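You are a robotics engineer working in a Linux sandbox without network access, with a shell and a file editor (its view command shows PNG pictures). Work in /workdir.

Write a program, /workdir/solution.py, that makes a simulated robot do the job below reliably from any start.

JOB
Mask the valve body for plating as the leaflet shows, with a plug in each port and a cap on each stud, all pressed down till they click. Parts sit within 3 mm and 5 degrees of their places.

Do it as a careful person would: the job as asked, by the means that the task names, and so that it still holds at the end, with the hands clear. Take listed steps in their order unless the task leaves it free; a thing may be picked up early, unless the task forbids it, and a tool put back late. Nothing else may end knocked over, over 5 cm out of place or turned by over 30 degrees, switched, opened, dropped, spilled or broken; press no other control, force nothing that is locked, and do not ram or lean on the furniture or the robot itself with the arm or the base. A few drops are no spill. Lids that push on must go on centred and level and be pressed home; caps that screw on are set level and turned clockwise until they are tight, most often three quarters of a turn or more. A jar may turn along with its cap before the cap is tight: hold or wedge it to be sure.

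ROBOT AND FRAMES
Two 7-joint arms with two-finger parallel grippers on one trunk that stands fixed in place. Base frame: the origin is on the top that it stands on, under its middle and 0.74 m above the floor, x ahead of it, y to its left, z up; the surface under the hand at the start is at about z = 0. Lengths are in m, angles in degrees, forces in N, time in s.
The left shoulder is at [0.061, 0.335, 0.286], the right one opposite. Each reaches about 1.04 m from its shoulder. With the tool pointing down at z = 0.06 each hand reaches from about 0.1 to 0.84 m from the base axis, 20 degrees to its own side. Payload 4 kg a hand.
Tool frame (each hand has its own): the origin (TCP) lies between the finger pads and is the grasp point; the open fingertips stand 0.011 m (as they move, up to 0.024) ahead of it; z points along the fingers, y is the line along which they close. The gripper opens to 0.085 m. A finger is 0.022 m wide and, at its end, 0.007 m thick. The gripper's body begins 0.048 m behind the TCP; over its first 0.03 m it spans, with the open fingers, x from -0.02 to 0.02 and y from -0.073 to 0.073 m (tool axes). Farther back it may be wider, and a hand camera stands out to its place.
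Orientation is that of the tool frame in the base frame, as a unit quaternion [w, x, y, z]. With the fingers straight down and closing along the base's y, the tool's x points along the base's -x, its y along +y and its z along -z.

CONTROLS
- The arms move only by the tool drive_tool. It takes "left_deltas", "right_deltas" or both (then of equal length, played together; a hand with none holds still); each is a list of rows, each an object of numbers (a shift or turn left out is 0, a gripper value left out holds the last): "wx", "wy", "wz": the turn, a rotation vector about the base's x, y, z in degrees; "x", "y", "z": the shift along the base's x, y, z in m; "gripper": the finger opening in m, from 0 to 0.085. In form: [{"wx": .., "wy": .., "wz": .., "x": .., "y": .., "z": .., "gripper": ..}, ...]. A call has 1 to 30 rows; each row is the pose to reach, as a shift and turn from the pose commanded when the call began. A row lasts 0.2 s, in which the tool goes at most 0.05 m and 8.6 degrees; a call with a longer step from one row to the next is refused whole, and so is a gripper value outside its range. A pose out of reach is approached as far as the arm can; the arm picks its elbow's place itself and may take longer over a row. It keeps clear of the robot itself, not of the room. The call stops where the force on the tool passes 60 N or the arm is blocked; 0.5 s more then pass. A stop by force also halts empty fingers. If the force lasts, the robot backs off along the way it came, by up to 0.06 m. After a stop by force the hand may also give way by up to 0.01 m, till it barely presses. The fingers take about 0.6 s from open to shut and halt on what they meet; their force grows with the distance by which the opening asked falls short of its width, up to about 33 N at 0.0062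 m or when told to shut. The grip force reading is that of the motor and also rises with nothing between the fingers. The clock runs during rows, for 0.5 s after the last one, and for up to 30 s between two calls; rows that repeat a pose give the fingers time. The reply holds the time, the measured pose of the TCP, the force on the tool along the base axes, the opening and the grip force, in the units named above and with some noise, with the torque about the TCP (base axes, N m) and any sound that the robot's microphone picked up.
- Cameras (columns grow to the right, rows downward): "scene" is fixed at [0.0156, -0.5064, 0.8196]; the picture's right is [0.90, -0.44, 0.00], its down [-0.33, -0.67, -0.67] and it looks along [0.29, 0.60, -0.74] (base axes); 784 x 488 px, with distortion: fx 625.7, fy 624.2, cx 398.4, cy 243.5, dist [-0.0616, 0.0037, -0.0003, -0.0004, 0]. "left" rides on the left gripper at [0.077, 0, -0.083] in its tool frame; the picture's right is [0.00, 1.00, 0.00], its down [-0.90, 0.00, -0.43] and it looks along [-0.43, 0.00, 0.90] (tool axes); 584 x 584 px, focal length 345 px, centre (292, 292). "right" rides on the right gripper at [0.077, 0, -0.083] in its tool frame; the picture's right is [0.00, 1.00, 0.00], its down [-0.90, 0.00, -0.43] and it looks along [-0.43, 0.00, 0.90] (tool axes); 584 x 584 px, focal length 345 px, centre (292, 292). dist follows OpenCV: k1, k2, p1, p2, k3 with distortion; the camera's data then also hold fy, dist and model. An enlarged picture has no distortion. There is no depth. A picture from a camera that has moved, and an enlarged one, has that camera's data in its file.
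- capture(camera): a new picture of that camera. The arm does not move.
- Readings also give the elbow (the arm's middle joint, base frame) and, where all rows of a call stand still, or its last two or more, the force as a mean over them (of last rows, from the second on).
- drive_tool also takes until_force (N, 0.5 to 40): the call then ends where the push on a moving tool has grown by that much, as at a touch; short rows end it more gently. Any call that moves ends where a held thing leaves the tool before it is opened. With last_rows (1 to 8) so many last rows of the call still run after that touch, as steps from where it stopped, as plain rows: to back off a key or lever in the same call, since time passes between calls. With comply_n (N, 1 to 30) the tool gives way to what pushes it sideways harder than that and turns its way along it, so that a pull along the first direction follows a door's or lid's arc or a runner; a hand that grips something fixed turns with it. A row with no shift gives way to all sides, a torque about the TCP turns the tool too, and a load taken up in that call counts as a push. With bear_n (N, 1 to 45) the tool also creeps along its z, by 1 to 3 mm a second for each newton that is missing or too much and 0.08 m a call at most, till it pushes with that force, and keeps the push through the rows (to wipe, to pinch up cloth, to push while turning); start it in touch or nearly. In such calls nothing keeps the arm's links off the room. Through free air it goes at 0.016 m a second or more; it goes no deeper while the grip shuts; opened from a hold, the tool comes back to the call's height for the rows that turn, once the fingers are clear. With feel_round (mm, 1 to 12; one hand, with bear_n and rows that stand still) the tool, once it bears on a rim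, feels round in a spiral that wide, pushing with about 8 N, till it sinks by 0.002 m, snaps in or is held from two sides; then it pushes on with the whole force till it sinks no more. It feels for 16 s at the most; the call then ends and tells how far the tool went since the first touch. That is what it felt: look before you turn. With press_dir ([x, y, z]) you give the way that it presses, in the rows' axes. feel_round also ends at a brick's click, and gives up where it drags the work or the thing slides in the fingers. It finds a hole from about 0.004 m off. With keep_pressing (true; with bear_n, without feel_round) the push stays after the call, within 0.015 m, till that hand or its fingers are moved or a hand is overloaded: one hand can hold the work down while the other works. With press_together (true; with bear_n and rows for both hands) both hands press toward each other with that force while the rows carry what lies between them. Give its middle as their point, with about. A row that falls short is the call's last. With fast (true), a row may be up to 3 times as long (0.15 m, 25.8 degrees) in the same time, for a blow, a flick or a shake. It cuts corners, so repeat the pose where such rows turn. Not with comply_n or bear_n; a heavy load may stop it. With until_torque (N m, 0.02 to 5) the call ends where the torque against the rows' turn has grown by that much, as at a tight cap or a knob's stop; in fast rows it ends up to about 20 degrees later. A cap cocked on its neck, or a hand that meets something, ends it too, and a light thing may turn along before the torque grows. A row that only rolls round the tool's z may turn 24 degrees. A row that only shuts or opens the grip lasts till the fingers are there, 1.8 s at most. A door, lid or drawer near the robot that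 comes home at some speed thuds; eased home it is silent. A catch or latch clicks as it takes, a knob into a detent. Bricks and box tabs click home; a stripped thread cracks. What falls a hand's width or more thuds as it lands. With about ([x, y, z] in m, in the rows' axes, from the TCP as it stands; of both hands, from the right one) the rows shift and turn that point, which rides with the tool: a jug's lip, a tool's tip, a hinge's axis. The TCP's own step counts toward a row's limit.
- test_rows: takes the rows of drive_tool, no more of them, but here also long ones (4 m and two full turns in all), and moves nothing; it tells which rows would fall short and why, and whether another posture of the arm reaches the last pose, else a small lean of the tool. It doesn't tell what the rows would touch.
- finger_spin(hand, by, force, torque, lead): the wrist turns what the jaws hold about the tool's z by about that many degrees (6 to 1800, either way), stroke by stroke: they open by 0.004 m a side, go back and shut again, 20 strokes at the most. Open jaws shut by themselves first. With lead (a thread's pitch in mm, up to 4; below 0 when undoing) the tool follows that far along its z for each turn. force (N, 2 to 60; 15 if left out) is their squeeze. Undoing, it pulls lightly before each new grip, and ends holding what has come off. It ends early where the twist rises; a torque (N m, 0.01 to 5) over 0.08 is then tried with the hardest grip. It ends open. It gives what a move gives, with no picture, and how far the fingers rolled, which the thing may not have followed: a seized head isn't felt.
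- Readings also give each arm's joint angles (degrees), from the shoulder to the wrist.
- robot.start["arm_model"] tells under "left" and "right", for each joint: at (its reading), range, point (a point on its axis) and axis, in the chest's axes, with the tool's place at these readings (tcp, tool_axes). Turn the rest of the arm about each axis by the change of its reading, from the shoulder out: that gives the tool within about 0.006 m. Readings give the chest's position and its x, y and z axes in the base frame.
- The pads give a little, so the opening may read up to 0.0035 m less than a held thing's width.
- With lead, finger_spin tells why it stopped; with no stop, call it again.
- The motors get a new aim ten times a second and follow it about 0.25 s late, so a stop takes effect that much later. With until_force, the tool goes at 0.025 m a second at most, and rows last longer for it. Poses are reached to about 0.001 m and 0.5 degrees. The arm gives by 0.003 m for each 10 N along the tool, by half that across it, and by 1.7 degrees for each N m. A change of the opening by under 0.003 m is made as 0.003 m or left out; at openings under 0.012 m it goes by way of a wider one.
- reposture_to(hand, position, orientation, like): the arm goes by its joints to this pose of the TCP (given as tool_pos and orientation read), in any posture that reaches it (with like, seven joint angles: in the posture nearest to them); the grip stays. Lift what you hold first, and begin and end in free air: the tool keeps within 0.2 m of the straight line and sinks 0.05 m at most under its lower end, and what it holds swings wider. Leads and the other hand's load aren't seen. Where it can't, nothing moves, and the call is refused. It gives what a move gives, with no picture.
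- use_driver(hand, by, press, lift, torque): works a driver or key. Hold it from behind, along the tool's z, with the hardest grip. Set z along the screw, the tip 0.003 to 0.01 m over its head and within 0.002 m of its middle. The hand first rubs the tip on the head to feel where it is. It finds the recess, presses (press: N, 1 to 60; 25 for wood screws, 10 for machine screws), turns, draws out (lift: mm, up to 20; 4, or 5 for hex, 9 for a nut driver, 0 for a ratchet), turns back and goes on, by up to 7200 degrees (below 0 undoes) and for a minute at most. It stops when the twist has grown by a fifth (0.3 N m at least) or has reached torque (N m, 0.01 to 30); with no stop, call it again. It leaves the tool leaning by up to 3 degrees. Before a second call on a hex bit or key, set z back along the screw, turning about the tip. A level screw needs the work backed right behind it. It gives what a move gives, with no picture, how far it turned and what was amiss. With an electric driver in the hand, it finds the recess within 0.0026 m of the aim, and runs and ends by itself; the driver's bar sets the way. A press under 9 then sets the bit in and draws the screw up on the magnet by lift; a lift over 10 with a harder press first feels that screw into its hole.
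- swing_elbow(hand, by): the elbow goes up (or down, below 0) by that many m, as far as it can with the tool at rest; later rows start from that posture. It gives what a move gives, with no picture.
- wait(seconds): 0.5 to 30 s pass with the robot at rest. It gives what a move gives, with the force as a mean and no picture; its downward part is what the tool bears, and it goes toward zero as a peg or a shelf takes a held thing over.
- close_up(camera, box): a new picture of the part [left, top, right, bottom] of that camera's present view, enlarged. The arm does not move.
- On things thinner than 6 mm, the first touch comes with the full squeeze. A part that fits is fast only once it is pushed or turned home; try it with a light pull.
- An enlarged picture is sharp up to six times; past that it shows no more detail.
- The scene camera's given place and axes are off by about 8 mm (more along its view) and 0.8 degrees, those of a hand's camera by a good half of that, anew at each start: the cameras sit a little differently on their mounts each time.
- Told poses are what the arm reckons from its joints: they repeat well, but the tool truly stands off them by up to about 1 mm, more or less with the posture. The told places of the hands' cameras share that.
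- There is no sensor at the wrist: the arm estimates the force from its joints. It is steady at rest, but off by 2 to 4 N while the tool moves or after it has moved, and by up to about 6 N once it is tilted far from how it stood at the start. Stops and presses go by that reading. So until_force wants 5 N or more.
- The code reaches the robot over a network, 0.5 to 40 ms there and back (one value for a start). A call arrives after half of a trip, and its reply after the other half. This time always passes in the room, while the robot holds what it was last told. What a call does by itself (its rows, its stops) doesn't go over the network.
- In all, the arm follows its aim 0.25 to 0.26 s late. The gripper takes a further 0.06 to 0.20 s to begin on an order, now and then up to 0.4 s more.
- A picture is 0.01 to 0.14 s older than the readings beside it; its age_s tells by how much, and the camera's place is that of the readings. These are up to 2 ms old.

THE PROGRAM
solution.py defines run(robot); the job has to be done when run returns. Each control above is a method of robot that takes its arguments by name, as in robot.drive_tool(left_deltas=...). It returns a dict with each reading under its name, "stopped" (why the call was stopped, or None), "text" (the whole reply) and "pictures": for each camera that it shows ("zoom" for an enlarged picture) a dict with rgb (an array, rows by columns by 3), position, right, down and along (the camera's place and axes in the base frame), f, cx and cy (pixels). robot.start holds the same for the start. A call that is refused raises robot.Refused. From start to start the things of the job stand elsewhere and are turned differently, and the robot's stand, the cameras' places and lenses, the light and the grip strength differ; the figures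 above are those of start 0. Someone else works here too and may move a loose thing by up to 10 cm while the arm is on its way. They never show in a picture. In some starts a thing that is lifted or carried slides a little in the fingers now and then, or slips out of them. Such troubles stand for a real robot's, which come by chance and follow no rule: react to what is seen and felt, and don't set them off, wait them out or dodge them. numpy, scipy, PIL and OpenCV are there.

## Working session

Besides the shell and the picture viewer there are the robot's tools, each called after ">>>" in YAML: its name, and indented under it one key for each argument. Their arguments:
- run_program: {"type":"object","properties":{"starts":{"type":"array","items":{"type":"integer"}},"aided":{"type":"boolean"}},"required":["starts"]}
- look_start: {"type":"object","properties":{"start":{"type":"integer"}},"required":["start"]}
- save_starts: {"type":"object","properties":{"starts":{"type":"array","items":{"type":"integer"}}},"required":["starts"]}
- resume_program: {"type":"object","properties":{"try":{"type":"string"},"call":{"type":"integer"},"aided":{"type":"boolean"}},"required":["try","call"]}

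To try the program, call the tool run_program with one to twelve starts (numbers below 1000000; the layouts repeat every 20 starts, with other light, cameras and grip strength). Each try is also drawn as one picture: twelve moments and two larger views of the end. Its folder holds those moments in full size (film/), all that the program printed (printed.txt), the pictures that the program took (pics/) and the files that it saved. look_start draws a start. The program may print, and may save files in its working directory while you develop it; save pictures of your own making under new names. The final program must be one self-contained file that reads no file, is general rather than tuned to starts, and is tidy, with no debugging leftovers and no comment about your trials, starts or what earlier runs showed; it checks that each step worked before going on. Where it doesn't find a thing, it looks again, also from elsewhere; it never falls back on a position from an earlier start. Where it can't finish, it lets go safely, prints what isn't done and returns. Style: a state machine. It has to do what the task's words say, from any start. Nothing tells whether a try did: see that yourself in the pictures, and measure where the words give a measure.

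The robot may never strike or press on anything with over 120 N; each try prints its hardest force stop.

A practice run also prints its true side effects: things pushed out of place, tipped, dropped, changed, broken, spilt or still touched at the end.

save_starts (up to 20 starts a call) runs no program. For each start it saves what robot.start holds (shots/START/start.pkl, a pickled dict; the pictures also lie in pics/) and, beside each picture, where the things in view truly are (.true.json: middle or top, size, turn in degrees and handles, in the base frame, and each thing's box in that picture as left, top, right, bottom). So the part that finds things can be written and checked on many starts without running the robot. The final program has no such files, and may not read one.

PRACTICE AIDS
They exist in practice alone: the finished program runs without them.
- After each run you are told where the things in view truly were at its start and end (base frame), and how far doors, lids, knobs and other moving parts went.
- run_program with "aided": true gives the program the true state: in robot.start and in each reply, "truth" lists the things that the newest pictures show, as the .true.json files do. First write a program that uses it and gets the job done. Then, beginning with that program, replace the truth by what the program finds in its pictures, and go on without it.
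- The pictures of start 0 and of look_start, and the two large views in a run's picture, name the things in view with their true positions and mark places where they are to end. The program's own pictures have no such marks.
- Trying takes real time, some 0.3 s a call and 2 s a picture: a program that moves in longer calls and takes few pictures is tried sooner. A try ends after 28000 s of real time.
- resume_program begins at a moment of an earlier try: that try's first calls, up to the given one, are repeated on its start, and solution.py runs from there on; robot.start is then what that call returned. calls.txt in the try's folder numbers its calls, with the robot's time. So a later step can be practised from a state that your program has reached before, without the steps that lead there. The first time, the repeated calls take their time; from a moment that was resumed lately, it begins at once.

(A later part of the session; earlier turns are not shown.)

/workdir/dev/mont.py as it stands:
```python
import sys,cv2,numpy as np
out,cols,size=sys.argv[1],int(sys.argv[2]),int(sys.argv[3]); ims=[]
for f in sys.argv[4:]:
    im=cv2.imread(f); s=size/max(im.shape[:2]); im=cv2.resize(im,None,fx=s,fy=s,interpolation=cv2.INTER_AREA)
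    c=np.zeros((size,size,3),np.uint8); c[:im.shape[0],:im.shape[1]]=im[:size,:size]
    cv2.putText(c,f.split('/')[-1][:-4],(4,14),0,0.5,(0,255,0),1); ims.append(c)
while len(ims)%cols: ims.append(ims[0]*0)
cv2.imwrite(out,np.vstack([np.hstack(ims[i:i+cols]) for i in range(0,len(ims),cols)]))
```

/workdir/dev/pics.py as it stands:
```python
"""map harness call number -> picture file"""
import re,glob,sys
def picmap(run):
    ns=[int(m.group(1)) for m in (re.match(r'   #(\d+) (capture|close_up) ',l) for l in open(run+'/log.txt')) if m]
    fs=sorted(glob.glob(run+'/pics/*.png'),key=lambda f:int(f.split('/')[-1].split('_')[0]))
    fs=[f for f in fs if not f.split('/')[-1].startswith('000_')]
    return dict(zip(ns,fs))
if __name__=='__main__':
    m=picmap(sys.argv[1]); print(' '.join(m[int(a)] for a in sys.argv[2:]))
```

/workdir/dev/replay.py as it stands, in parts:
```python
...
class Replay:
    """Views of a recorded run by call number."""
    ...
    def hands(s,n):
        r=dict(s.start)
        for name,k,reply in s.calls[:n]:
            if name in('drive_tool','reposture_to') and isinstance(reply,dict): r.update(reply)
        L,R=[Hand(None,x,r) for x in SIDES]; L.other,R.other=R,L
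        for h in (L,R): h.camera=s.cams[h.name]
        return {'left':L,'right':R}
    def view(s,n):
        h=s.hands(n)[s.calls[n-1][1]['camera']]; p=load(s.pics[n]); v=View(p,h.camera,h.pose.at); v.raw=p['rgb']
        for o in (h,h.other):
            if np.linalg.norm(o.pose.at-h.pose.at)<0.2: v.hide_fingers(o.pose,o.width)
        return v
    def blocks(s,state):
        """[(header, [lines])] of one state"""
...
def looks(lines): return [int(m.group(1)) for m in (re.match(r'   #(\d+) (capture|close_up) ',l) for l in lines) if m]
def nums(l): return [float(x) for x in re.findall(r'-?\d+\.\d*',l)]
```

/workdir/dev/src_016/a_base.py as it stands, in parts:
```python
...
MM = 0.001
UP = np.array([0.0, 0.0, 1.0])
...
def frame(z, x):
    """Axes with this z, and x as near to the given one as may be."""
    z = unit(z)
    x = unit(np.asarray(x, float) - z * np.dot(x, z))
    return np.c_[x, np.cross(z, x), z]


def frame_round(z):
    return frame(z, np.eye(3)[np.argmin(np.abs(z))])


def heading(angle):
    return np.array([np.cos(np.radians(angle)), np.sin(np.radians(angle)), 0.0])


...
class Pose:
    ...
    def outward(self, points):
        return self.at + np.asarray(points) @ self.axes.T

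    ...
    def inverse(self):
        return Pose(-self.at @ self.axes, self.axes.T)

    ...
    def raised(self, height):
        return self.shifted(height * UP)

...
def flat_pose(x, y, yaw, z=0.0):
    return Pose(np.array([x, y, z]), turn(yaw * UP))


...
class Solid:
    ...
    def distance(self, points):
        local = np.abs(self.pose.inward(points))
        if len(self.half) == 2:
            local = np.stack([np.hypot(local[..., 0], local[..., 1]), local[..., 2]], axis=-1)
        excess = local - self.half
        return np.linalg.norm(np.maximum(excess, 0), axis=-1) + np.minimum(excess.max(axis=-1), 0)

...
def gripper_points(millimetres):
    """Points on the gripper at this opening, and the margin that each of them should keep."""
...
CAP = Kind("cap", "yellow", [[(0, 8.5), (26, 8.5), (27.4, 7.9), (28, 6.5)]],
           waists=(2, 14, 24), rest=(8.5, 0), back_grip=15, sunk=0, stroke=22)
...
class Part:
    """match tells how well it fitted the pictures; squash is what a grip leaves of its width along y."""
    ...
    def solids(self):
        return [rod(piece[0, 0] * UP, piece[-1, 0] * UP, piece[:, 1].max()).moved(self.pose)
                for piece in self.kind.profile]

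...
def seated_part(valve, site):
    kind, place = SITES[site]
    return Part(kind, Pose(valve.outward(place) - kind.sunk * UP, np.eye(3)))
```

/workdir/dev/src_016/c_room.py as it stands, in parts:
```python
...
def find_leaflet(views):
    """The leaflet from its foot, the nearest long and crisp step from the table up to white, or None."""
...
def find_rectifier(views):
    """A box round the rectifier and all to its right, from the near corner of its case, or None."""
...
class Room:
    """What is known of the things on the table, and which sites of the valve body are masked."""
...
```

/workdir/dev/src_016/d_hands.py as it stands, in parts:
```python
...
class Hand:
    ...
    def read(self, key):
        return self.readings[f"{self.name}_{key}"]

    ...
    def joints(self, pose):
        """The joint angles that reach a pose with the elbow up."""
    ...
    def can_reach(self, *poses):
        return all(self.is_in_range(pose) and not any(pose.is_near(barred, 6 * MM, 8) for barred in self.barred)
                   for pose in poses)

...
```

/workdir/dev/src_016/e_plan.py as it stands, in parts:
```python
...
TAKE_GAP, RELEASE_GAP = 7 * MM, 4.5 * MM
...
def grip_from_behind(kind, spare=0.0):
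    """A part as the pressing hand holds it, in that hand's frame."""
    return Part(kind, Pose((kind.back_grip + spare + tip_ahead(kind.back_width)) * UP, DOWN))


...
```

```bash
cd /workdir && f=runs/016_start57/log.txt; n=$(grep -n "^== CHOOSE site 5" $f | head -1 | cut -d: -f1); tail -n +$n $f | grep -v "^   #\|fit_part\|search_valve\|CHOOSE\|faces_right" | cut -c1-150 | head -56
```

```text
== INSPECT site 5 left call 332 real 787
   find_part cap m0.99 mid [200.48 -23.1    9.2 ] axis [-0.91 -0.41  0.05] low 0.0 (0.5s)
== PLAN site 5 left call 338 real 799
   best_grasp right cost 0.5 w17 open29 lean 0 mid [-11.98  -0.    17.73] axis [-1.   -0.   -0.05] (0.2s)
== PICK site 5 left call 338 real 799
== HAND_OVER site 5 right call 352 real 830
   measure_held HELD front [ 3.41  0.09 16.98] axis [-1.    0.    0.02] m0.60 (0.1s)
   measure_held HELD front [ 0.27  1.14 40.65] axis [-0.    0.01 -1.  ] m0.57 (0.1s)
== ALIGN site 5 left call 372 real 877
!! SETBACK align Setback the left hand can't set the cap in
== RECOVER site 5 left call 372 real 877
== PUT_DOWN site 5 left call 374 real 879
== INSPECT site 5 left call 382 real 907
   find_part cap m1.00 mid [257.29 -14.93   8.54] axis [ 0.85  0.52 -0.  ] low 0.0 (0.5s)
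== PLAN site 5 left call 387 real 916
   best_grasp right cost 0.5 w17 open29 lean 0 mid [-12.     0.    18.39] axis [-1.  0.  0.] (0.1s)
== PICK site 5 left call 387 real 916
== HAND_OVER site 5 right call 401 real 947
   measure_held HELD front [ 7.37  2.61 15.05] axis [-1.    0.    0.02] m0.66 (0.1s)
   measure_held HELD front [ 3.32  0.99 46.25] axis [-0.    0.01 -1.  ] m0.61 (0.1s)
== ALIGN site 5 left call 422 real 1005
!! SETBACK align Setback the left hand can't set the cap in
== RECOVER site 5 left call 422 real 1005
== PUT_DOWN site 5 left call 424 real 1007
== INSPECT site 5 left call 432 real 1031
   find_part cap m1.00 mid [264.07 -24.88   8.51] axis [ 0.89  0.45 -0.  ] low 0.0 (0.5s)
== PLAN site 5 left call 437 real 1039
   best_grasp right cost 0.5 w17 open29 lean 0 mid [-12.    -0.    18.42] axis [-1. -0.  0.] (0.2s)
== PICK site 5 left call 437 real 1039
== HAND_OVER site 5 right call 451 real 1065
   measure_held HELD front [ 1.13  2.25 16.94] axis [-1.    0.   -0.04] m0.69 (0.1s)
   measure_held HELD front [ 2.47  1.25 40.74] axis [-0.01  0.01 -1.  ] m0.59 (0.1s)
== ALIGN site 5 left call 472 real 1110
!! SETBACK align Setback the left hand can't set the cap in
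== RECOVER site 5 left call 472 real 1110
== PUT_DOWN site 5 left call 474 real 1112
== INSPECT site 5 left call 482 real 1130
   find_part cap m1.00 mid [234.3  -48.81   8.87] axis [-0.69 -0.73  0.03] low 0.0 (0.5s)
== PLAN site 5 left call 487 real 1137
   best_grasp right cost 0.5 w17 open29 lean 0 mid [-12.     0.    18.06] axis [-1.    0.   -0.03] (0.2s)
== PICK site 5 left call 487 real 1137
== HAND_OVER site 5 right call 502 real 1161
!! SETBACK hand_over Setback the cap can't be made out in the fingers
== RECOVER site 5 right call 511 real 1181
== PUT_DOWN site 5 right call 515 real 1185
== INSPECT site 5 right call 527 real 1216
   find_part cap m0.98 mid [278.01 -70.9    8.54] axis [-0.51  0.86  0.  ] low 0.0 (0.5s)
== PLAN site 5 right call 534 real 1225
   best_grasp right cost 0.0 w17 open29 lean 0 mid [-12.     0.    18.39] axis [-1.  0. -0.] (0.2s)
== PICK site 5 right call 534 real 1225
== HAND_OVER site 5 right call 543 real 1239
   measure_held HELD front [ 1.56  2.26 17.62] axis [-1.    0.01 -0.01] m0.63 (0.1s)
   measure_held HELD front [ 2.77  1.49 40.22] axis [-0.01  0.   -1.  ] m0.59 (0.1s)
== ALIGN site 5 left call 563 real 1277
!! SETBACK align Setback the left hand can't set the cap in
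== RECOVER site 5 left call 563 real 1277
```

```bash
cd /workdir && cat > dev/t_seat.py <<'EOF'
exec(open('dev/capset.py').read().split('def episodes')[0])
def slack(tool,width,solids):
    points,margins=gripper_points(round(width/MM)); p=tool.outward(points)
    d=[(s.distance(p)-margins) for s in solids]; i=int(np.argmin([x.min() for x in d])); j=d[i].argmin()
    return d[i][j],i,points[j],margins[j]
for run,site,held in (('016_start53',5,grip_from_behind(CAP)),('016_start57',5,Part(CAP,Pose(np.array([2.47,1.25,40.7])*MM,frame_round([-.01,.01,-1]))))):
    r=Replay('runs/'+run); room=Room(); views=[r.view(n) for n in looks(r.blocks('SURVEY')[0][1])]
    room.leaflet=find_leaflet(views); room.rectifier=find_rectifier(views)
    v=nums([l for l in r.log if l.startswith('VALVE')][0]); room.valve=flat_pose(v[0]*MM,v[1]*MM,v[3],v[2]*MM); room.filled=set(range(site))
    front=seated_part(room.valve,site).pose.at; solids=room.solids(); print(run,front*1e3,len(solids))
    hs=r.hands(100)
    for yaw in range(0,360,10):
        pose=Pose(front,frame(UP,heading(yaw)))@Pose(held.pose.at,frame(held.axis,[1,0,0])).inverse()
        s=min((slack(pose.raised(h),CAP.back_width+2*RELEASE_GAP,solids)+(h,) for h in (0,.025,.05)),key=lambda a:a[0])
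        if s[0]>-0.012: print(yaw,[h.can_reach(pose,pose.raised(.14)) for h in hs.values()],'slack %.1f solid %d pt %s margin %.1f h %.3f'%(s[0]*1e3,s[1],s[2]*1e3,s[3]*1e3,s[4]), np.int32(hs['left'].joints(pose)))
EOF
python3 dev/t_seat.py; grep -n "seat \|^== ALIGN" runs/011_start33/log.txt | tail -6;  grep -n "seat \|^== ALIGN" runs/011_start37/log.txt | tail -6
```

```text
016_start53 [99.46  2.81 42.  ] 27
0 [True, True] slack 1.0 solid 2 pt [-19.5  -19.   -26.63] margin 3.0 h 0.000 [ 83  25   0 126   0  28 -83]
10 [True, True] slack -3.1 solid 2 pt [-19.5  -25.25 -26.63] margin 3.0 h 0.000 [ 83  25   0 126   0  28 -93]
20 [True, True] slack -6.5 solid 2 pt [-19.5  -25.25 -26.63] margin 3.0 h 0.000 [  83   25    0  126    0   28 -103]
30 [True, True] slack -10.7 solid 2 pt [-19.5  -31.5  -19.97] margin 3.0 h 0.000 [  83   25    0  126    0   28 -113]
160 [True, True] slack -8.6 solid 2 pt [ 19.5  -31.5  -19.97] margin 3.0 h 0.000 [ 83  25   0 126   0  28 116]
170 [True, True] slack -4.2 solid 2 pt [ 19.5  -31.5  -26.63] margin 3.0 h 0.000 [ 83  25   0 126   0  28 106]
180 [True, True] slack 1.0 solid 2 pt [ 19.5  -25.25 -26.63] margin 3.0 h 0.000 [ 83  25   0 126   0  28  96]
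190 [True, True] slack -3.1 solid 2 pt [ 19.5   25.25 -26.63] margin 3.0 h 0.000 [ 83  25   0 126   0  28  86]
200 [True, True] slack -6.5 solid 2 pt [ 19.5   25.25 -26.63] margin 3.0 h 0.000 [ 83  25   0 126   0  28  76]
210 [True, True] slack -10.7 solid 2 pt [ 19.5   31.5  -19.97] margin 3.0 h 0.000 [ 83  25   0 126   0  28  66]
340 [True, True] slack -8.6 solid 2 pt [-19.5   31.5  -19.97] margin 3.0 h 0.000 [ 83  25   0 126   0  28 -63]
350 [True, True] slack -4.2 solid 2 pt [-19.5   31.5  -26.63] margin 3.0 h 0.000 [ 83  25   0 126   0  28 -73]
016_start57 [ 174.68 -316.16   42.55] 27
0 [True, False] slack -6.4 solid 5 pt [-60.  20. -83.] margin 10.0 h 0.000 [ 79  58   0  52   0  68 -79]
10 [True, False] slack -5.8 solid 5 pt [-60.    -6.67 -83.  ] margin 10.0 h 0.000 [ 79  58   0  52   0  68 -89]
20 [True, False] slack -8.6 solid 5 pt [-60. -20. -83.] margin 10.0 h 0.000 [ 79  58   0  52   0  68 -99]
30 [True, False] slack -9.5 solid 5 pt [-60. -20. -83.] margin 10.0 h 0.000 [  79   58    0   52    0   68 -109]
40 [True, False] slack -6.1 solid 5 pt [ -60.  -20. -135.] margin 10.0 h 0.000 [  80   58    0   52    0   68 -119]
50 [True, False] slack 0.7 solid 5 pt [ -60.  -20. -135.] margin 10.0 h 0.000 [  80   58    0   52    0   68 -130]
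60 [True, False] slack -8.1 solid 5 pt [-20. -70. -48.] margin 10.0 h 0.000 [  80   58    0   52    0   68 -140]
130 [True, False] slack -11.5 solid 5 pt [  66.67  -45.   -170.  ] margin 10.0 h 0.000 [ 80  59   0  50   0  69 149]
240 [True, False] slack -9.6 solid 5 pt [  66.67   45.   -120.  ] margin 10.0 h 0.000 [79 59  0 49  0 71 40]
250 [True, False] slack -11.2 solid 5 pt [ 20.  70. -48.] margin 10.0 h 0.000 [79 59  0 49  0 71 30]
310 [True, False] slack -9.4 solid 5 pt [-20.  70. -48.] margin 10.0 h 0.000 [ 79  58   0  51   0  69 -29]
320 [True, False] slack -0.3 solid 5 pt [-20.  70. -48.] margin 10.0 h 0.000 [ 79  58   0  51   0  69 -39]
330 [True, False] slack 0.5 solid 5 pt [-60.  20. -83.] margin 10.0 h 0.000 [ 79  58   0  52   0  69 -49]
340 [True, False] slack -5.7 solid 5 pt [-60.  20. -83.] margin 10.0 h 0.000 [ 79  58   0  52   0  68 -59]
350 [True, False] slack -8.2 solid 5 pt [-60.  20. -83.] margin 10.0 h 0.000 [ 79  58   0  52   0  68 -69]
468:== ALIGN site 4 right call 303 real 806
477:   seat [216.87 -10.35  82.22] yaw 176.2
573:== ALIGN site 5 left call 362 real 953
581:   seat [101.77   4.4   81.73] yaw 4.1
651:== ALIGN site 6 right call 407 real 1112
659:   seat [121.76  40.75  85.31] yaw -62.2
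482:== ALIGN site 4 left call 307 real 769
491:   seat [ 282.91 -272.49   82.42] yaw -155.1
565:== ALIGN site 5 left call 359 real 901
574:   seat [ 176.36 -315.01   81.74] yaw 48.8
688:== ALIGN site 6 left call 434 real 1121
696:   seat [ 175.09 -273.77   82.86] yaw -18.1
```

```bash
cd /workdir && f=runs/016_start57/log.txt; sed -n '/== HAND_OVER site 5 right call 401/,/== ALIGN/p' $f | cut -c1-175;  python3 dev/mont.py /tmp/m.png 4 390 $(python3 dev/pics.py runs/016_start57 $(sed -n '/== HAND_OVER site 5 right call 401/,/== ALIGN/p;/== HAND_OVER site 5 right call 502/,/== RECOVER/p' $f | grep close_up | awk '{print substr($1,2)}'))
```

```text
== HAND_OVER site 5 right call 401 real 947
   #402 repos r t716 [267.  -53.  205.8] F [-2.2, -1.0, -1.9] w13.1    q [ 39   5   3 126 -30  40  94]
   #403 repos r t721 [286.7 -84.1 205.5] F [-0.1, -2.1, -1.5] w13.1    q [  8  12   1 136 -62  51  46]
   #404 repos r t726 [ 306.6 -114.2  204.2] F [0.5, -1.2, -2.6] w13.1    q [-12  33   0 136 -65  70 -27]
   #405 drive r t727 [299.4 -60.6 179.9] F [-1.5, -1.4, -1.9] w13.1    q 
   #406 repos l t729 [232.9 429.9 336. ] F [-1.3, 0.3, -2.3] w31.7    q [-35  -8   0 109  -3  87  -9]
   #407 repos l t731 [286.2 230.4 332. ] F [-1.2, 0.3, -1.8] w31.7    q [ -4  -3  -6 108 -17  84 -23]
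   #408 repos l t733 [339.7  30.6 328.1] F [-3.1, 0.2, -1.8] w31.7    q [ 24  12  -1  95 -29  76 -20]
   #409 drive l t734 [317.   -9.4 245.8] F [-1.8, -1.6, -0.5] w31.7    q 
   #410 close_up right
   #411 close_up left
   fit_part cap m0.66 mid [296.9  -43.93 180.25] axis [0.23 0.44 0.87] low 164.1 d [-3.43 -4.57 -2.51] (0.0s)
   measure_held HELD front [ 7.37  2.61 15.05] axis [-1.    0.    0.02] m0.66 (0.1s)
   #412 drive l t736 [311.2 -16.8 233.6] F [-0.6, 0.8, -1.2] w31.7 {'until_force': 10}   q 
   #413 drive l t738 [303.9 -30.6 207.4] F [-1.2, 0.7, -1.6] w31.7 {'until_force': 10}   q 
   #414 drive l t740 [303.8 -30.1 207.4] F [-1.7, 1.5, -2.0] w15.4    q 
   #415 drive r t741 [299.1 -60.5 180.1] F [-0.2, -0.8, -2.5] w31.4    q 
   #416 drive r t742 [304.1 -96.9 196.1] F [0.3, -1.3, -3.0] w31.4    q 
   #417 close_up right
   #418 close_up left
   fit_part cap m0.61 mid [299.5  -45.7  179.11] axis [0.24 0.43 0.87] low 163.4 d [ 2.61 -1.44 -1.16] (0.0s)
   measure_held HELD front [ 3.32  0.99 46.25] axis [-0.    0.01 -1.  ] m0.61 (0.1s)
   #420 drive r t743 [ 311.4 -160.1  225. ] F [1.3, -0.5, -1.4] w31.4    q 
   #421 repos r t746 [ 245.6 -395.1  283. ] F [-0.2, -0.7, -1.3] w31.4    q [-47   5   1 115 -18  87 -29]
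   #422 repos r t748 [ 179.9 -630.1  340.3] F [0.6, -0.5, -0.5] w31.4    q [-56   1  12  99   0  79   1]
== ALIGN site 5 left call 422 real 1005
```

View /tmp/m.png

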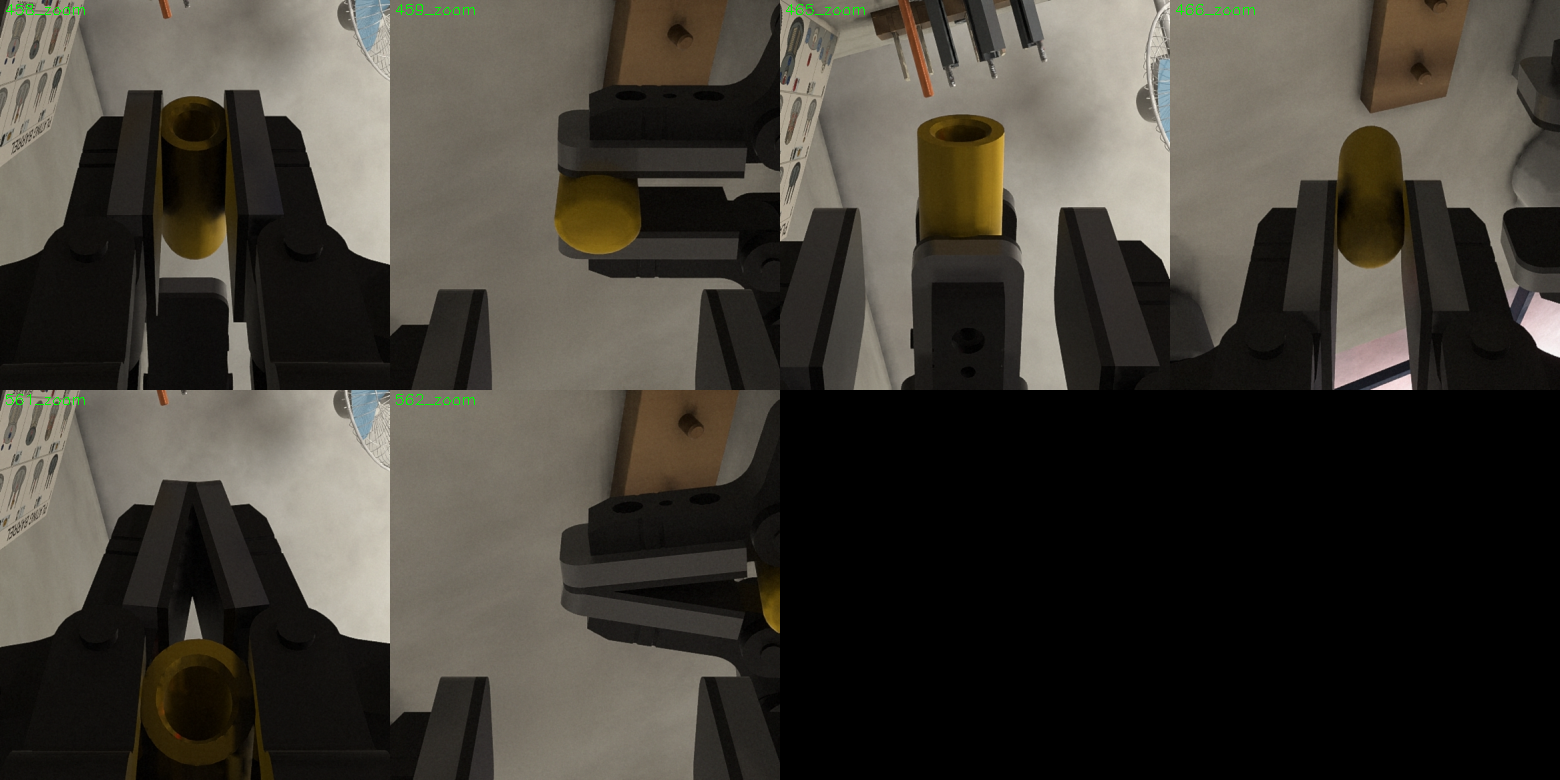

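```bash
cd /workdir && for r in runs/011_* runs/015_* runs/016_*; do grep -B1 "^   #.*held thing left" $r/log.txt | cut -c1-92 | sed "s|^|${r:5} |"; done; f=runs/016_start55/log.txt; n=$(grep -n "SETBACK" $f | head -1 | cut -d: -f1); tail -n +$n $f | grep -v "^   #.* \(repos\|drive\)\|fit_part\|search_valve\|CHOOSE\|faces_right" | cut -c1-250 | head -40
```

```text
011_start29    #252 repos r t504 [311.8 -91.6 205.5] F [-0.6, 2.7, -0.3] w16.8    q [  6  14   2 132 -59
011_start29    #253 repos r t506 [308.3 -94.4 201.5] F [-0.8, 2.0, 0.0] w0.0  stopped (right hand): the 
015_start17 == ALIGN site 3 left call 349 real 876
015_start17    #350 repos l t670 [304.3 -48.9 209.5] F [-1.4, -0.8, -0.8] w0.0  stopped (left hand): the
015_start18 == PUT_DOWN site 3 right call 422 real 1026
015_start18    #423 repos r t799 [214.  -22.5 255.4] F [0.1, 0.4, -1.2] w0.0  stopped (right hand): the 
016_start52    #171 drive l t335 [303.8 -71.3  60.4] F [-0.8, 1.0, -1.9] w9.9 {'until_force': 15}   q 
016_start52    #172 drive l t336 [323.2 -77.7 150.9] F [-0.3, 0.0, -0.7] w0.0  stopped in row 3 (left ha
016_start55 == HAND_OVER site 2 right call 166 real 378
016_start55    #167 repos r t316 [ 318.4 -127.2  205.6] F [-0.2, -0.7, -0.9] w0.0  stopped (right hand):
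016_start56 == RECOVER site 5 left call 348 real 840
016_start56    #350 drive r t647 [323.5   2.3 269.3] F [1.6, -0.4, 0.6] w0.0  stopped in row 3 (right ha
016_start56 --
016_start56 == PUT_DOWN site 5 left call 378 real 911
016_start56    #379 repos l t692 [196.8  18.3 257.2] F [-1.0, -0.2, 1.0] w0.0  stopped (left hand): the 
016_start56 --
016_start56 == HAND_OVER site 6 left call 523 real 1193
016_start56    #524 repos l t972 [210.8  21.  204.6] F [0.7, -0.8, -0.5] w0.0  stopped (left hand): the 
016_start57    #478 drive l t845 [269.  -20.3 116.1] F [-2.8, -1.0, 0.2] w13.4    q 
016_start57    #479 drive l t849 [269.1 -20.7  42.9] F [-1.3, -2.2, 1.2] w0.0 {'until_force': 8} stopped
016_start57 --
016_start57 == HAND_OVER site 5 right call 800 real 1936
016_start57    #801 repos r t1396 [252.1 -45.4 202.4] F [-0.7, 0.0, -1.3] w0.0  stopped (right hand): th
!! SETBACK hand_over Setback the right hand was stopped: stopped (right hand): the held thing left the tool; the commanded pose is now the measured one
== RECOVER site 2 right call 167 real 382
== SURVEY site 2 right call 169 real 384
   #173 capture right
   #176 capture right
   #185 capture left
   #188 capture left
   find_leaflet [ 0.48 -0.05  0.  ] half [0.1  0.22 0.15] (0.6s)
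   find_rectifier [ 0.41 -0.4   0.16] (0.0s)
   spots [('large plug', [0.367, -0.462]), ('small plug', [0.382, -0.418]), ('small plug', [0.299, 0.186]), ('cap', [0.388, 0.044]), ('cap', [0.35, 0.01]), ('cap', [0.151, -0.216])]
== INSPECT site 2 left call 188 real 427
   #191 capture left
   #192 close_up left
   #194 close_up left
   find_part small plug m1.00 mid [295.6  186.55   8.46] axis [ 0.98 -0.14 -0.13] low 0.0 (0.5s)
== PLAN site 2 left call 194 real 441
   best_grasp left cost 0.6 w18 open30 lean 0 mid [-8.96  0.   18.45] axis [-0.99  0.    0.13] (0.2s)
== PICK site 2 left call 194 real 441
   #199 close_up left
== HAND_OVER site 2 left call 205 real 468
   #213 close_up left
   #214 close_up right
   measure_held HELD front [10.46 -0.33 15.72] axis [-0.99 -0.    0.12] m0.86 (0.1s)
   #220 close_up left
   #221 close_up right
   measure_held HELD front [ 0.45 -0.16 50.49] axis [ 0.01 -0.01 -1.  ] m0.69 (0.1s)
== ALIGN site 2 right call 225 real 521
   #228 close_up right
   fit_valve [204.22 -72.5   42.  ] yaw 109.9 [1.   1.   1.   0.78] (0.0s)
   #229 close_up right
   measure_held HELD front [ 0.62 -0.43 50.35] axis [-0.   -0.01 -1.  ] m1.00 (0.0s)
   seat [ 203.78 -131.09   78.34] yaw 85.0
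== PRESS site 2 right call 229 real 531
== CHECK site 2 right call 235 real 547
   #236 close_up right
   fit_valve [205.04 -71.73  42.  ] yaw 109.9 [1.   1.   1.   0.89] (0.1s)
   covered (0, 0.97) (0.0s)
   covered (1, 0.98) (0.0s)
   covered (2, 0.96) (0.0s)
== INSPECT site 3 right call 236 real 548
```

```bash
cd /workdir && f=runs/016_start55/log.txt; sed -n '/^== INSPECT site 3 right call 236/,$p' $f | grep -v "^   #.* \(repos\|drive\)\|search_valve\|CHOOSE\|faces_right" | cut -c1-200 | head -24; sed -n '/^== PICK site 2/,/^== RECOVER/p' $f | head -18 | cut -c1-150; python3 dev/mont.py /tmp/m.png 3 420 $(python3 dev/pics.py runs/016_start55 $(sed -n '/^== INSPECT site 3 right call 236/,$p' $f | grep "capture\|close_up" | head -3 | awk '{print substr($1,2)}'))
```

```text
== INSPECT site 3 right call 236 real 548
   #239 capture right
   #240 close_up right
   #242 close_up right
   fit_part small plug m0.62 mid [ 385.28 -421.25    9.03] axis [ 0.07  0.99 -0.13] low 0.6 d [ 0.32 -0.11  0.5 ] (0.1s)
   fit_part small plug m0.43 mid [ 385.3  -420.85    9.48] axis [-0.11 -0.99 -0.01] low 0.5 d [0.34 0.29 0.9 ] (0.1s)
   fit_part small plug m0.42 mid [ 385.28 -421.02    8.85] axis [-0.11 -0.99  0.05] low -0.4 d [  0.32   0.13 -11.71] (0.1s)
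   fit_part small plug m0.62 mid [ 385.29 -421.27    9.  ] axis [ 0.07  0.99 -0.14] low 0.5 d [  0.34  -0.13 -11.56] (0.1s)
   fit_part small plug m0.95 mid [ 385.8  -421.22    9.  ] axis [ 0.1   0.99 -0.13] low 0.5 d [ 0.52  0.03 -0.03] (0.0s)
   fit_part small plug m0.96 mid [ 384.65 -421.29    9.01] axis [ 0.1   0.99 -0.13] low 0.6 d [-0.63 -0.04 -0.02] (0.0s)
   find_part small plug m0.96 mid [ 385.28 -421.25    8.46] axis [ 0.07  0.99 -0.13] low 0.0 (0.5s)
== PLAN site 3 right call 242 real 558
   best_grasp None (0.6s)
== INSPECT site 3 right call 242 real 559
   #244 capture right
   #245 close_up right
   #247 close_up right
   fit_part small plug m0.71 mid [ 385.29 -421.33    9.29] axis [ 0.1   0.99 -0.14] low 0.8 d [0.71 0.29 0.76] (0.1s)
   fit_part small plug m0.45 mid [ 385.14 -420.88    9.73] axis [-0.11 -0.99 -0.01] low 0.8 d [0.56 0.74 1.14] (0.1s)
   fit_part small plug m0.45 mid [ 385.1  -421.03    9.18] axis [-0.1  -0.99  0.04] low -0.0 d [  0.53   0.59 -11.38] (0.1s)
   fit_part small plug m0.71 mid [ 385.28 -421.35    9.29] axis [ 0.09  0.98 -0.15] low 0.6 d [  0.7    0.27 -11.26] (0.1s)
   fit_part small plug m0.95 mid [ 385.51 -421.3     9.27] axis [ 0.1   0.98 -0.15] low 0.7 d [ 0.23  0.05 -0.02] (0.0s)
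   fit_part small plug m0.97 mid [ 384.59 -421.35    9.28] axis [ 0.1   0.98 -0.15] low 0.6 d [-0.69  0.   -0.01] (0.0s)
   find_part small plug m0.96 mid [ 385.28 -421.35    8.65] axis [ 0.09  0.98 -0.15] low 0.0 (0.5s)
== PICK site 2 right call 156 real 362
   #157 repos r t301 [ 335.  -143.2  206.3] F [-1.2, -1.3, 1.8] w37.2    q [ 33  10   0 114   0  54  -8]
   #159 drive r t302 [ 335.1 -142.9  105.4] F [-1.1, -1.6, 0.7] w30.5    q 
   #160 close_up right
   fit_part small plug m1.00 mid [ 326.86 -146.08    8.5 ] axis [-0.89 -0.44 -0.12] low 0.0 d [-0.1   0.73 -0.02] (0.0s)
   #161 drive r t305 [ 334.3 -142.5   56.9] F [-1.6, -0.3, 1.4] w30.5 {'until_force': 10}   q 
   #162 drive r t307 [ 335.6 -141.3   26.5] F [-1.9, 0.0, -0.2] w30.5 {'until_force': 10}   q 
   #163 drive r t308 [ 334.8 -142.3   26.8] F [-0.6, -0.2, -0.3] w30.5    q 
   #164 drive r t310 [ 334.8 -142.4   28. ] F [-0.1, 0.0, 2.2] w16.8    q 
   #165 drive r t312 [ 335.4 -142.3   56.1] F [0.2, -1.3, 0.2] w16.8 {'until_force': 15}   q 
   #166 drive r t313 [ 333.9 -142.   207.4] F [-1.5, 0.2, -0.8] w16.8    q 
== HAND_OVER site 2 right call 166 real 378
   #167 repos r t316 [ 318.4 -127.2  205.6] F [-0.2, -0.7, -0.9] w0.0  stopped (right hand): the held thing left the tool; the commanded pose is n ['h
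!! SETBACK hand_over Setback the right hand was stopped: stopped (right hand): the held thing left the tool; the commanded pose is now the measured on
== RECOVER site 2 right call 167 real 382
== PICK site 2 left call 194 real 441
   #195 repos l t381 [267.9 152.  255. ] F [-0.3, 1.1, 0.5] w85.3    q [ 43  -5   1 122   1  57  67]
   #196 repos l t386 [286.7 188.  207. ] F [-0.1, -0.4, -0.2] w85.3    q [ 39   1   7 125   0  52 157]
```

View /tmp/m.png

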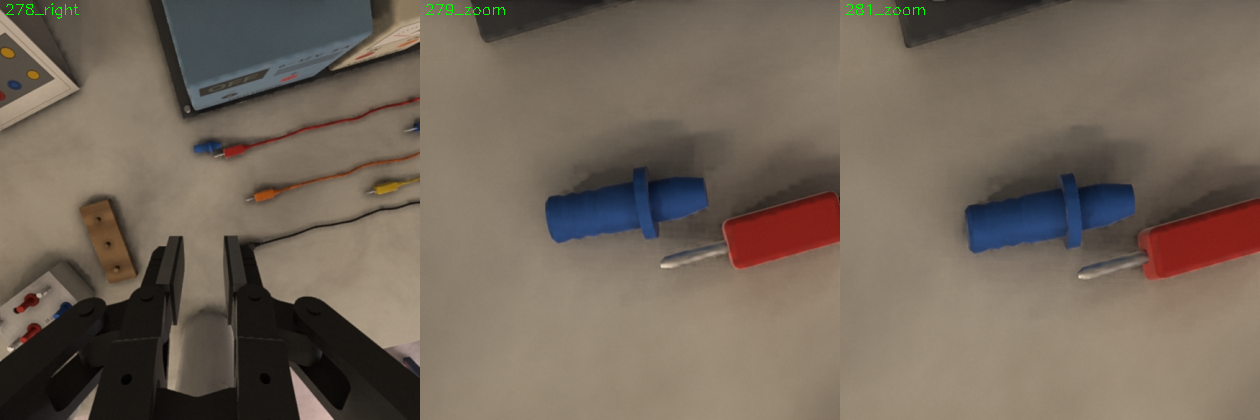

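```bash
cd /workdir && for s in 50 42 46; do f=runs/016_start$s/log.txt; echo "--- $s"; grep -B6 -A22 "SETBACK pick" $f | grep "fit_part.* d \|find_part\|SETBACK\|w0.0\|^== [SIP]" | grep -v "fit_part.*m0.[0-7]" | cut -c1-150 | sed -n '1,4p;$p'; done; f=runs/016_start56/log.txt; echo --- 56; grep -B14 -A7 "didn't get hold of the cap" $f | cut -c1-165;  f=runs/016_start52/log.txt; echo --- 52; grep -B8 -A3 "be made out" $f | cut -c1-165; grep "calibrate_camera" runs/016_*/log.txt | cut -c10-130
```

```text
--- 50
   fit_part cap m1.00 mid [331.81   2.9    8.69] axis [-0.93  0.37  0.02] low -0.1 d [-0.13  1.13 -0.11] (0.0s)
   #306 drive r t549 [342.6  -1.5  26.4] F [-0.3, 1.2, -0.3] w0.0    q 
!! SETBACK pick Setback the right hand didn't get hold of the cap
   #308 drive r t550 [342.8  -2.1 210.6] F [0.0, -0.1, -0.5] w0.0    q 
   #314 repos r t562 [ 250.8 -114.3  254.5] F [-0.1, 1.4, 0.6] w0.0    q [ 44  -3  -4 120   0  56 -84]
--- 42
   fit_part large plug m0.92 mid [263.87 -54.84  10.31] axis [ 0.93 -0.28 -0.23] low -0.1 d [-0.62  0.8  -0.07] (0.0s)
!! SETBACK pick Setback the right hand didn't get hold of the large plug
== INSPECT site 1 right call 160 real 374
   find_part large plug m0.31 mid [ 321.08 -515.08   11.34] axis [-0.03 -1.   -0.04] low 0.0 (0.6s)
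   find_part large plug m0.31 mid [ 321.08 -515.08   11.34] axis [-0.03 -1.   -0.04] low 0.0 (0.6s)
--- 46
   fit_part cap m1.00 mid [ 137.24 -143.24    8.51] axis [ 0.68  0.73 -0.01] low -0.1 d [ 0.11  0.48 -0.06] (0.0s)
   #407 drive l t752 [ 129.  -152.1   27.4] F [-0.5, -0.2, -0.1] w0.0    q 
!! SETBACK pick Setback the left hand didn't get hold of the cap
   #409 drive l t754 [ 128.4 -152.1  210.2] F [0.1, 0.5, -1.1] w0.0    q 
   find_part cap m0.42 mid [ 202.31 -528.23   12.5 ] axis [ 0.05 -0.95  0.32] low 0.0 (0.6s)
--- 56
   #337 repos l t632 [306.8 114.7 204.5] F [-1.2, -3.1, -1.9] w13.3    q [-13  32   0 136 -65  70 -27]
   #338 drive l t633 [299.5  59.9 180. ] F [0.7, -1.7, -0.5] w13.3    q 
   #339 repos r t634 [ 233.2 -429.7  336.4] F [1.7, 0.2, 0.9] w30.7    q [-35  -8   0 109  -3  87  -9]
   #340 repos r t637 [ 287.1 -230.   332. ] F [1.2, -1.4, 0.1] w30.7    q [ -4  -3  -6 108 -17  84 -23]
   #341 repos r t639 [340.2 -29.6 329.1] F [2.8, -0.6, 1.5] w30.7    q [ 24  13  -1  94 -29  76 -21]
   #342 drive r t640 [317.3   7.9 244.6] F [1.8, -2.4, 0.0] w30.7    q 
   #343 close_up left
   #344 close_up right
   fit_part cap m0.31 mid [300.04  38.1  183.04] axis [ 0.25 -0.37  0.9 ] low 167.0 d [-0.53 -0.79  0.44] (0.0s)
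   measure_held HELD front [ 1.86 -0.68 19.41] axis [-1.    0.   -0.06] m0.31 (0.1s)
   #345 drive r t641 [314.7  17.4 233.8] F [2.8, -1.1, 1.6] w30.7 {'until_force': 10}   q 
   #346 drive r t642 [313.8  18.1 233.5] F [2.3, -1.3, 1.6] w30.7    q 
   #347 drive r t644 [306.5  27.6 207. ] F [1.7, -0.7, 0.4] w30.7 {'until_force': 10}   q 
   #348 drive r t646 [308.9  24.2 209.8] F [4.1, -9.7, 6.7] w0.0    q 
!! SETBACK hand_over Setback the right hand didn't get hold of the cap
== RECOVER site 5 left call 348 real 840
   #350 drive r t647 [323.5   2.3 269.3] F [1.6, -0.4, 0.6] w0.0  stopped in row 3 (right hand): the held thing left the tool; the commanded   q 
!! SETBACK recover Setback the right hand didn't get through: stopped in row 3 (right hand): the held thing left the tool; the commanded pose is now the measured one
== RECOVER site 5 left call 350 real 841
   #352 drive l t648 [306.6 123.3 210.4] F [-0.3, -1.4, -1.1] w13.3    q 
== PUT_DOWN site 5 left call 352 real 844
   #353 repos r t650 [ 275.8 -209.   292.8] F [2.8, -0.7, 1.4] w0.0    q [ 15  -2   6 114 -16  76 -28]
--- 52
   #378 drive r t659 [300.  -59.9 179.9] F [-1.1, 2.0, 0.1] w9.7    q 
   #379 repos l t661 [232.3 428.9 336.5] F [-1.1, -0.1, 1.1] w26.4    q [-35  -9   0 109  -3  87 -10]
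   #380 repos l t664 [285.4 229.7 333.1] F [-0.3, -0.6, 0.6] w26.4    q [ -2  -4  -5 108 -16  84 -24]
   #381 repos l t665 [338.9  29.3 329.5] F [-1.6, 0.8, 0.1] w26.4    q [ 27  12   0  94 -28  76 -22]
   #382 drive l t667 [316.7  -8.9 246.6] F [-0.5, 0.4, 1.0] w31.7    q 
   #383 close_up right
   #384 close_up left
   fit_part cap m0.00 mid [300.68 -38.07 182.81] axis [0.23 0.41 0.88] low 166.9 d [0. 0. 0.] (0.0s)
!! SETBACK hand_over Setback the cap can't be made out in the fingers
== RECOVER site 5 right call 384 real 874
   #386 drive l t668 [332.8  20.1 308.6] F [-2.0, 0.4, -1.2] w31.7    q 
   #388 drive r t669 [ 307.8 -124.   209.9] F [-2.2, 0.2, -1.3] w9.7    q 
start40/log.txt:   calibrate_camera [172.9  -78.91  41.41] yaw 45.3 err 0.20 off [5.62 0.53 1.83] (0.3s)
start40/log.txt:   calibrate_camera [172.89 -80.02  41.41] yaw 45.2 err 0.20 off [-1.98 -1.71  4.36] (0.3s)
start41/log.txt:   calibrate_camera [260.27 -10.18  41.2 ] yaw -90.2 err 0.21 off [ 1.93  4.07 -1.94] (0.3s)
start41/log.txt:   calibrate_camera [259.84 -10.46  41.18] yaw -90.0 err 0.24 off [-0.65  0.6   4.89] (0.3s)
start42/log.txt:   calibrate_camera [ 237.54 -122.31   40.81] yaw -52.2 err 0.23 off [ 0.63  1.59 -2.65] (0.3s)
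start42/log.txt:   calibrate_camera [ 236.99 -123.18   41.82] yaw -52.2 err 0.16 off [ -2.33   2.28 -11.25] (0.4s)
start46/log.txt:   calibrate_camera [286.53  94.32  41.22] yaw -142.6 err 0.21 off [ 3.08  1.12 -2.89] (0.4s)
start46/log.txt:   calibrate_camera [286.17  94.45  41.65] yaw -143.1 err 0.13 off [ 4.28 -0.56  4.16] (0.3s)
start50/log.txt:   calibrate_camera [214.5   47.26  41.27] yaw 173.9 err 0.19 off [-2.02 -0.34  1.39] (0.3s)
start50/log.txt:   calibrate_camera [213.41  47.87  42.43] yaw 174.8 err 0.15 off [ 1.03  3.39 -0.79] (0.3s)
start51/log.txt:   calibrate_camera [285.27 -63.13  41.48] yaw -175.5 err 0.17 off [ 0.26 -0.8   1.89] (0.3s)
start51/log.txt:   calibrate_camera [285.46 -63.18  41.72] yaw -176.2 err 0.14 off [ 2.72  0.11 -5.34] (0.3s)
start52/log.txt:   calibrate_camera [190.3  -83.19  41.26] yaw -2.3 err 0.19 off [-0.06 -0.42  1.05] (0.4s)
start52/log.txt:   calibrate_camera [190.19 -83.54  41.39] yaw -2.3 err 0.27 off [ 5.12 -0.77  2.02] (0.4s)
start53/log.txt:   calibrate_camera [158.71  -3.17  41.08] yaw 151.7 err 0.19 off [ 3.25 -0.59  1.48] (0.3s)
start53/log.txt:   calibrate_camera [159.4   -3.57  40.92] yaw 151.6 err 0.22 off [ 2.   -1.2   3.86] (0.3s)
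start54/log.txt:   calibrate_camera [325.56 -22.56  41.32] yaw -19.9 err 0.23 off [-2.75  3.63 -1.28] (0.4s)
start54/log.txt:   calibrate_camera [325.47 -21.63  42.16] yaw -20.0 err 0.20 off [ 0.13  2.19 -0.38] (0.3s)
start55/log.txt:   calibrate_camera [204.05 -72.35  42.02] yaw 109.9 err 0.20 off [ 2.45  2.63 -1.06] (0.4s)
start55/log.txt:   calibrate_camera [204.41 -72.25  41.68] yaw 110.7 err 0.18 off [-1.12  1.37 -0.19] (0.3s)
start56/log.txt:   calibrate_camera [274.23   9.62  41.76] yaw -87.8 err 0.15 off [ 1.72 -2.12  0.38] (0.3s)
start56/log.txt:   calibrate_camera [273.84   9.66  41.66] yaw -88.3 err 0.15 off [ 1.97  5.17 12.31] (0.3s)
start57/log.txt:   calibrate_camera [ 229.42 -294.35   41.83] yaw -179.9 err 0.17 off [-1.15  1.18  3.29] (0.3s)
start57/log.txt:   calibrate_camera [ 228.28 -294.13   42.55] yaw -179.9 err 0.20 off [-1.35  2.77 -2.23] (0.3s)
```

```bash
cd /workdir && python3 dev/mont.py /tmp/m.png 4 390 $(python3 dev/pics.py runs/016_start56 343 344) $(python3 dev/pics.py runs/016_start52 383 384); f=runs/016_start52/log.txt; sed -n '/#36[4-9] /,/#378 /p' $f | cut -c1-140 | tail -16;  f=runs/016_start56/log.txt; sed -n '/#32[8-9] /,/#337 /p' $f | cut -c1-140 | head -14
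```

```text
   best_grasp right cost 0.0 w17 open29 lean 0 mid [-12.     0.    18.16] axis [-1.    0.   -0.02] (0.2s)
== PICK site 5 right call 366 real 829
   #367 repos r t641 [335.7 -94.8 206.5] F [-2.6, 1.6, -1.7] w31.7    q [ 39  14  -1 110   0  55  39]
   #369 drive r t642 [334.4 -95.4 105.5] F [-2.7, -0.9, -1.1] w28.4    q 
   #370 close_up right
   fit_part cap m1.00 mid [ 332.93 -106.61    8.66] axis [-0.17 -0.98  0.02] low -0.1 d [-0.24  0.27 -0.11] (0.0s)
   faces_right_way True (0.1s)
   #371 drive r t645 [335.3 -94.9  56.3] F [-3.6, 0.8, 0.4] w28.4 {'until_force': 10}   q 
   #372 drive r t647 [335.3 -94.9  27.5] F [-2.1, 1.1, 0.1] w28.4 {'until_force': 10}   q 
   #373 drive r t648 [335.3 -94.9  27.4] F [-2.1, 1.0, 0.1] w13.2    q 
   #374 drive r t650 [334.6 -94.5  56.6] F [-1.2, -0.8, -4.0] w13.2 {'until_force': 15}   q 
   #375 drive r t652 [335.1 -94.6 206.9] F [-2.7, 0.7, -3.6] w13.2    q 
== HAND_OVER site 5 right call 375 real 846
   #376 repos r t655 [ 320.9 -104.9  206. ] F [-0.8, 1.7, -2.4] w12.8    q [ 13  10   1 127 -46  49  12]
   #377 repos r t658 [ 306.5 -114.4  204.1] F [-1.8, 2.6, -1.4] w9.7    q [-12  32   0 136 -65  70 -27]
   #378 drive r t659 [300.  -59.9 179.9] F [-1.1, 2.0, 0.1] w9.7    q 
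   #329 drive l t615 [157.1  84.3 105.6] F [0.4, -0.2, 0.3] w28.8    q 
   #330 close_up left
   fit_part cap m1.00 mid [147.89  91.48   8.58] axis [-0.78  0.62  0.01] low -0.0 d [-0.02  0.03 -0.04] (0.0s)
   faces_right_way True (0.1s)
   #331 drive l t618 [157.5  83.9  56.4] F [0.1, -0.9, -0.8] w28.8 {'until_force': 10}   q 
   #332 drive l t620 [157.   84.4  26.7] F [-1.0, -1.3, 0.0] w28.8 {'until_force': 10}   q 
   #333 drive l t622 [157.   84.4  26.6] F [-1.0, -1.3, -0.1] w13.3    q 
   #334 drive l t624 [157.5  83.3  57.4] F [0.6, -0.3, -2.5] w13.3 {'until_force': 15}   q 
   #335 drive l t625 [157.3  85.  206.6] F [0.1, -0.4, -2.3] w13.3    q 
== HAND_OVER site 5 left call 335 real 807
   #336 repos l t628 [232.4 100.2 205.3] F [-0.7, -1.2, -0.7] w13.3    q [ 45   0  27 141 -49  44 -10]
   #337 repos l t632 [306.8 114.7 204.5] F [-1.2, -3.1, -1.9] w13.3    q [-13  32   0 136 -65  70 -27]
```

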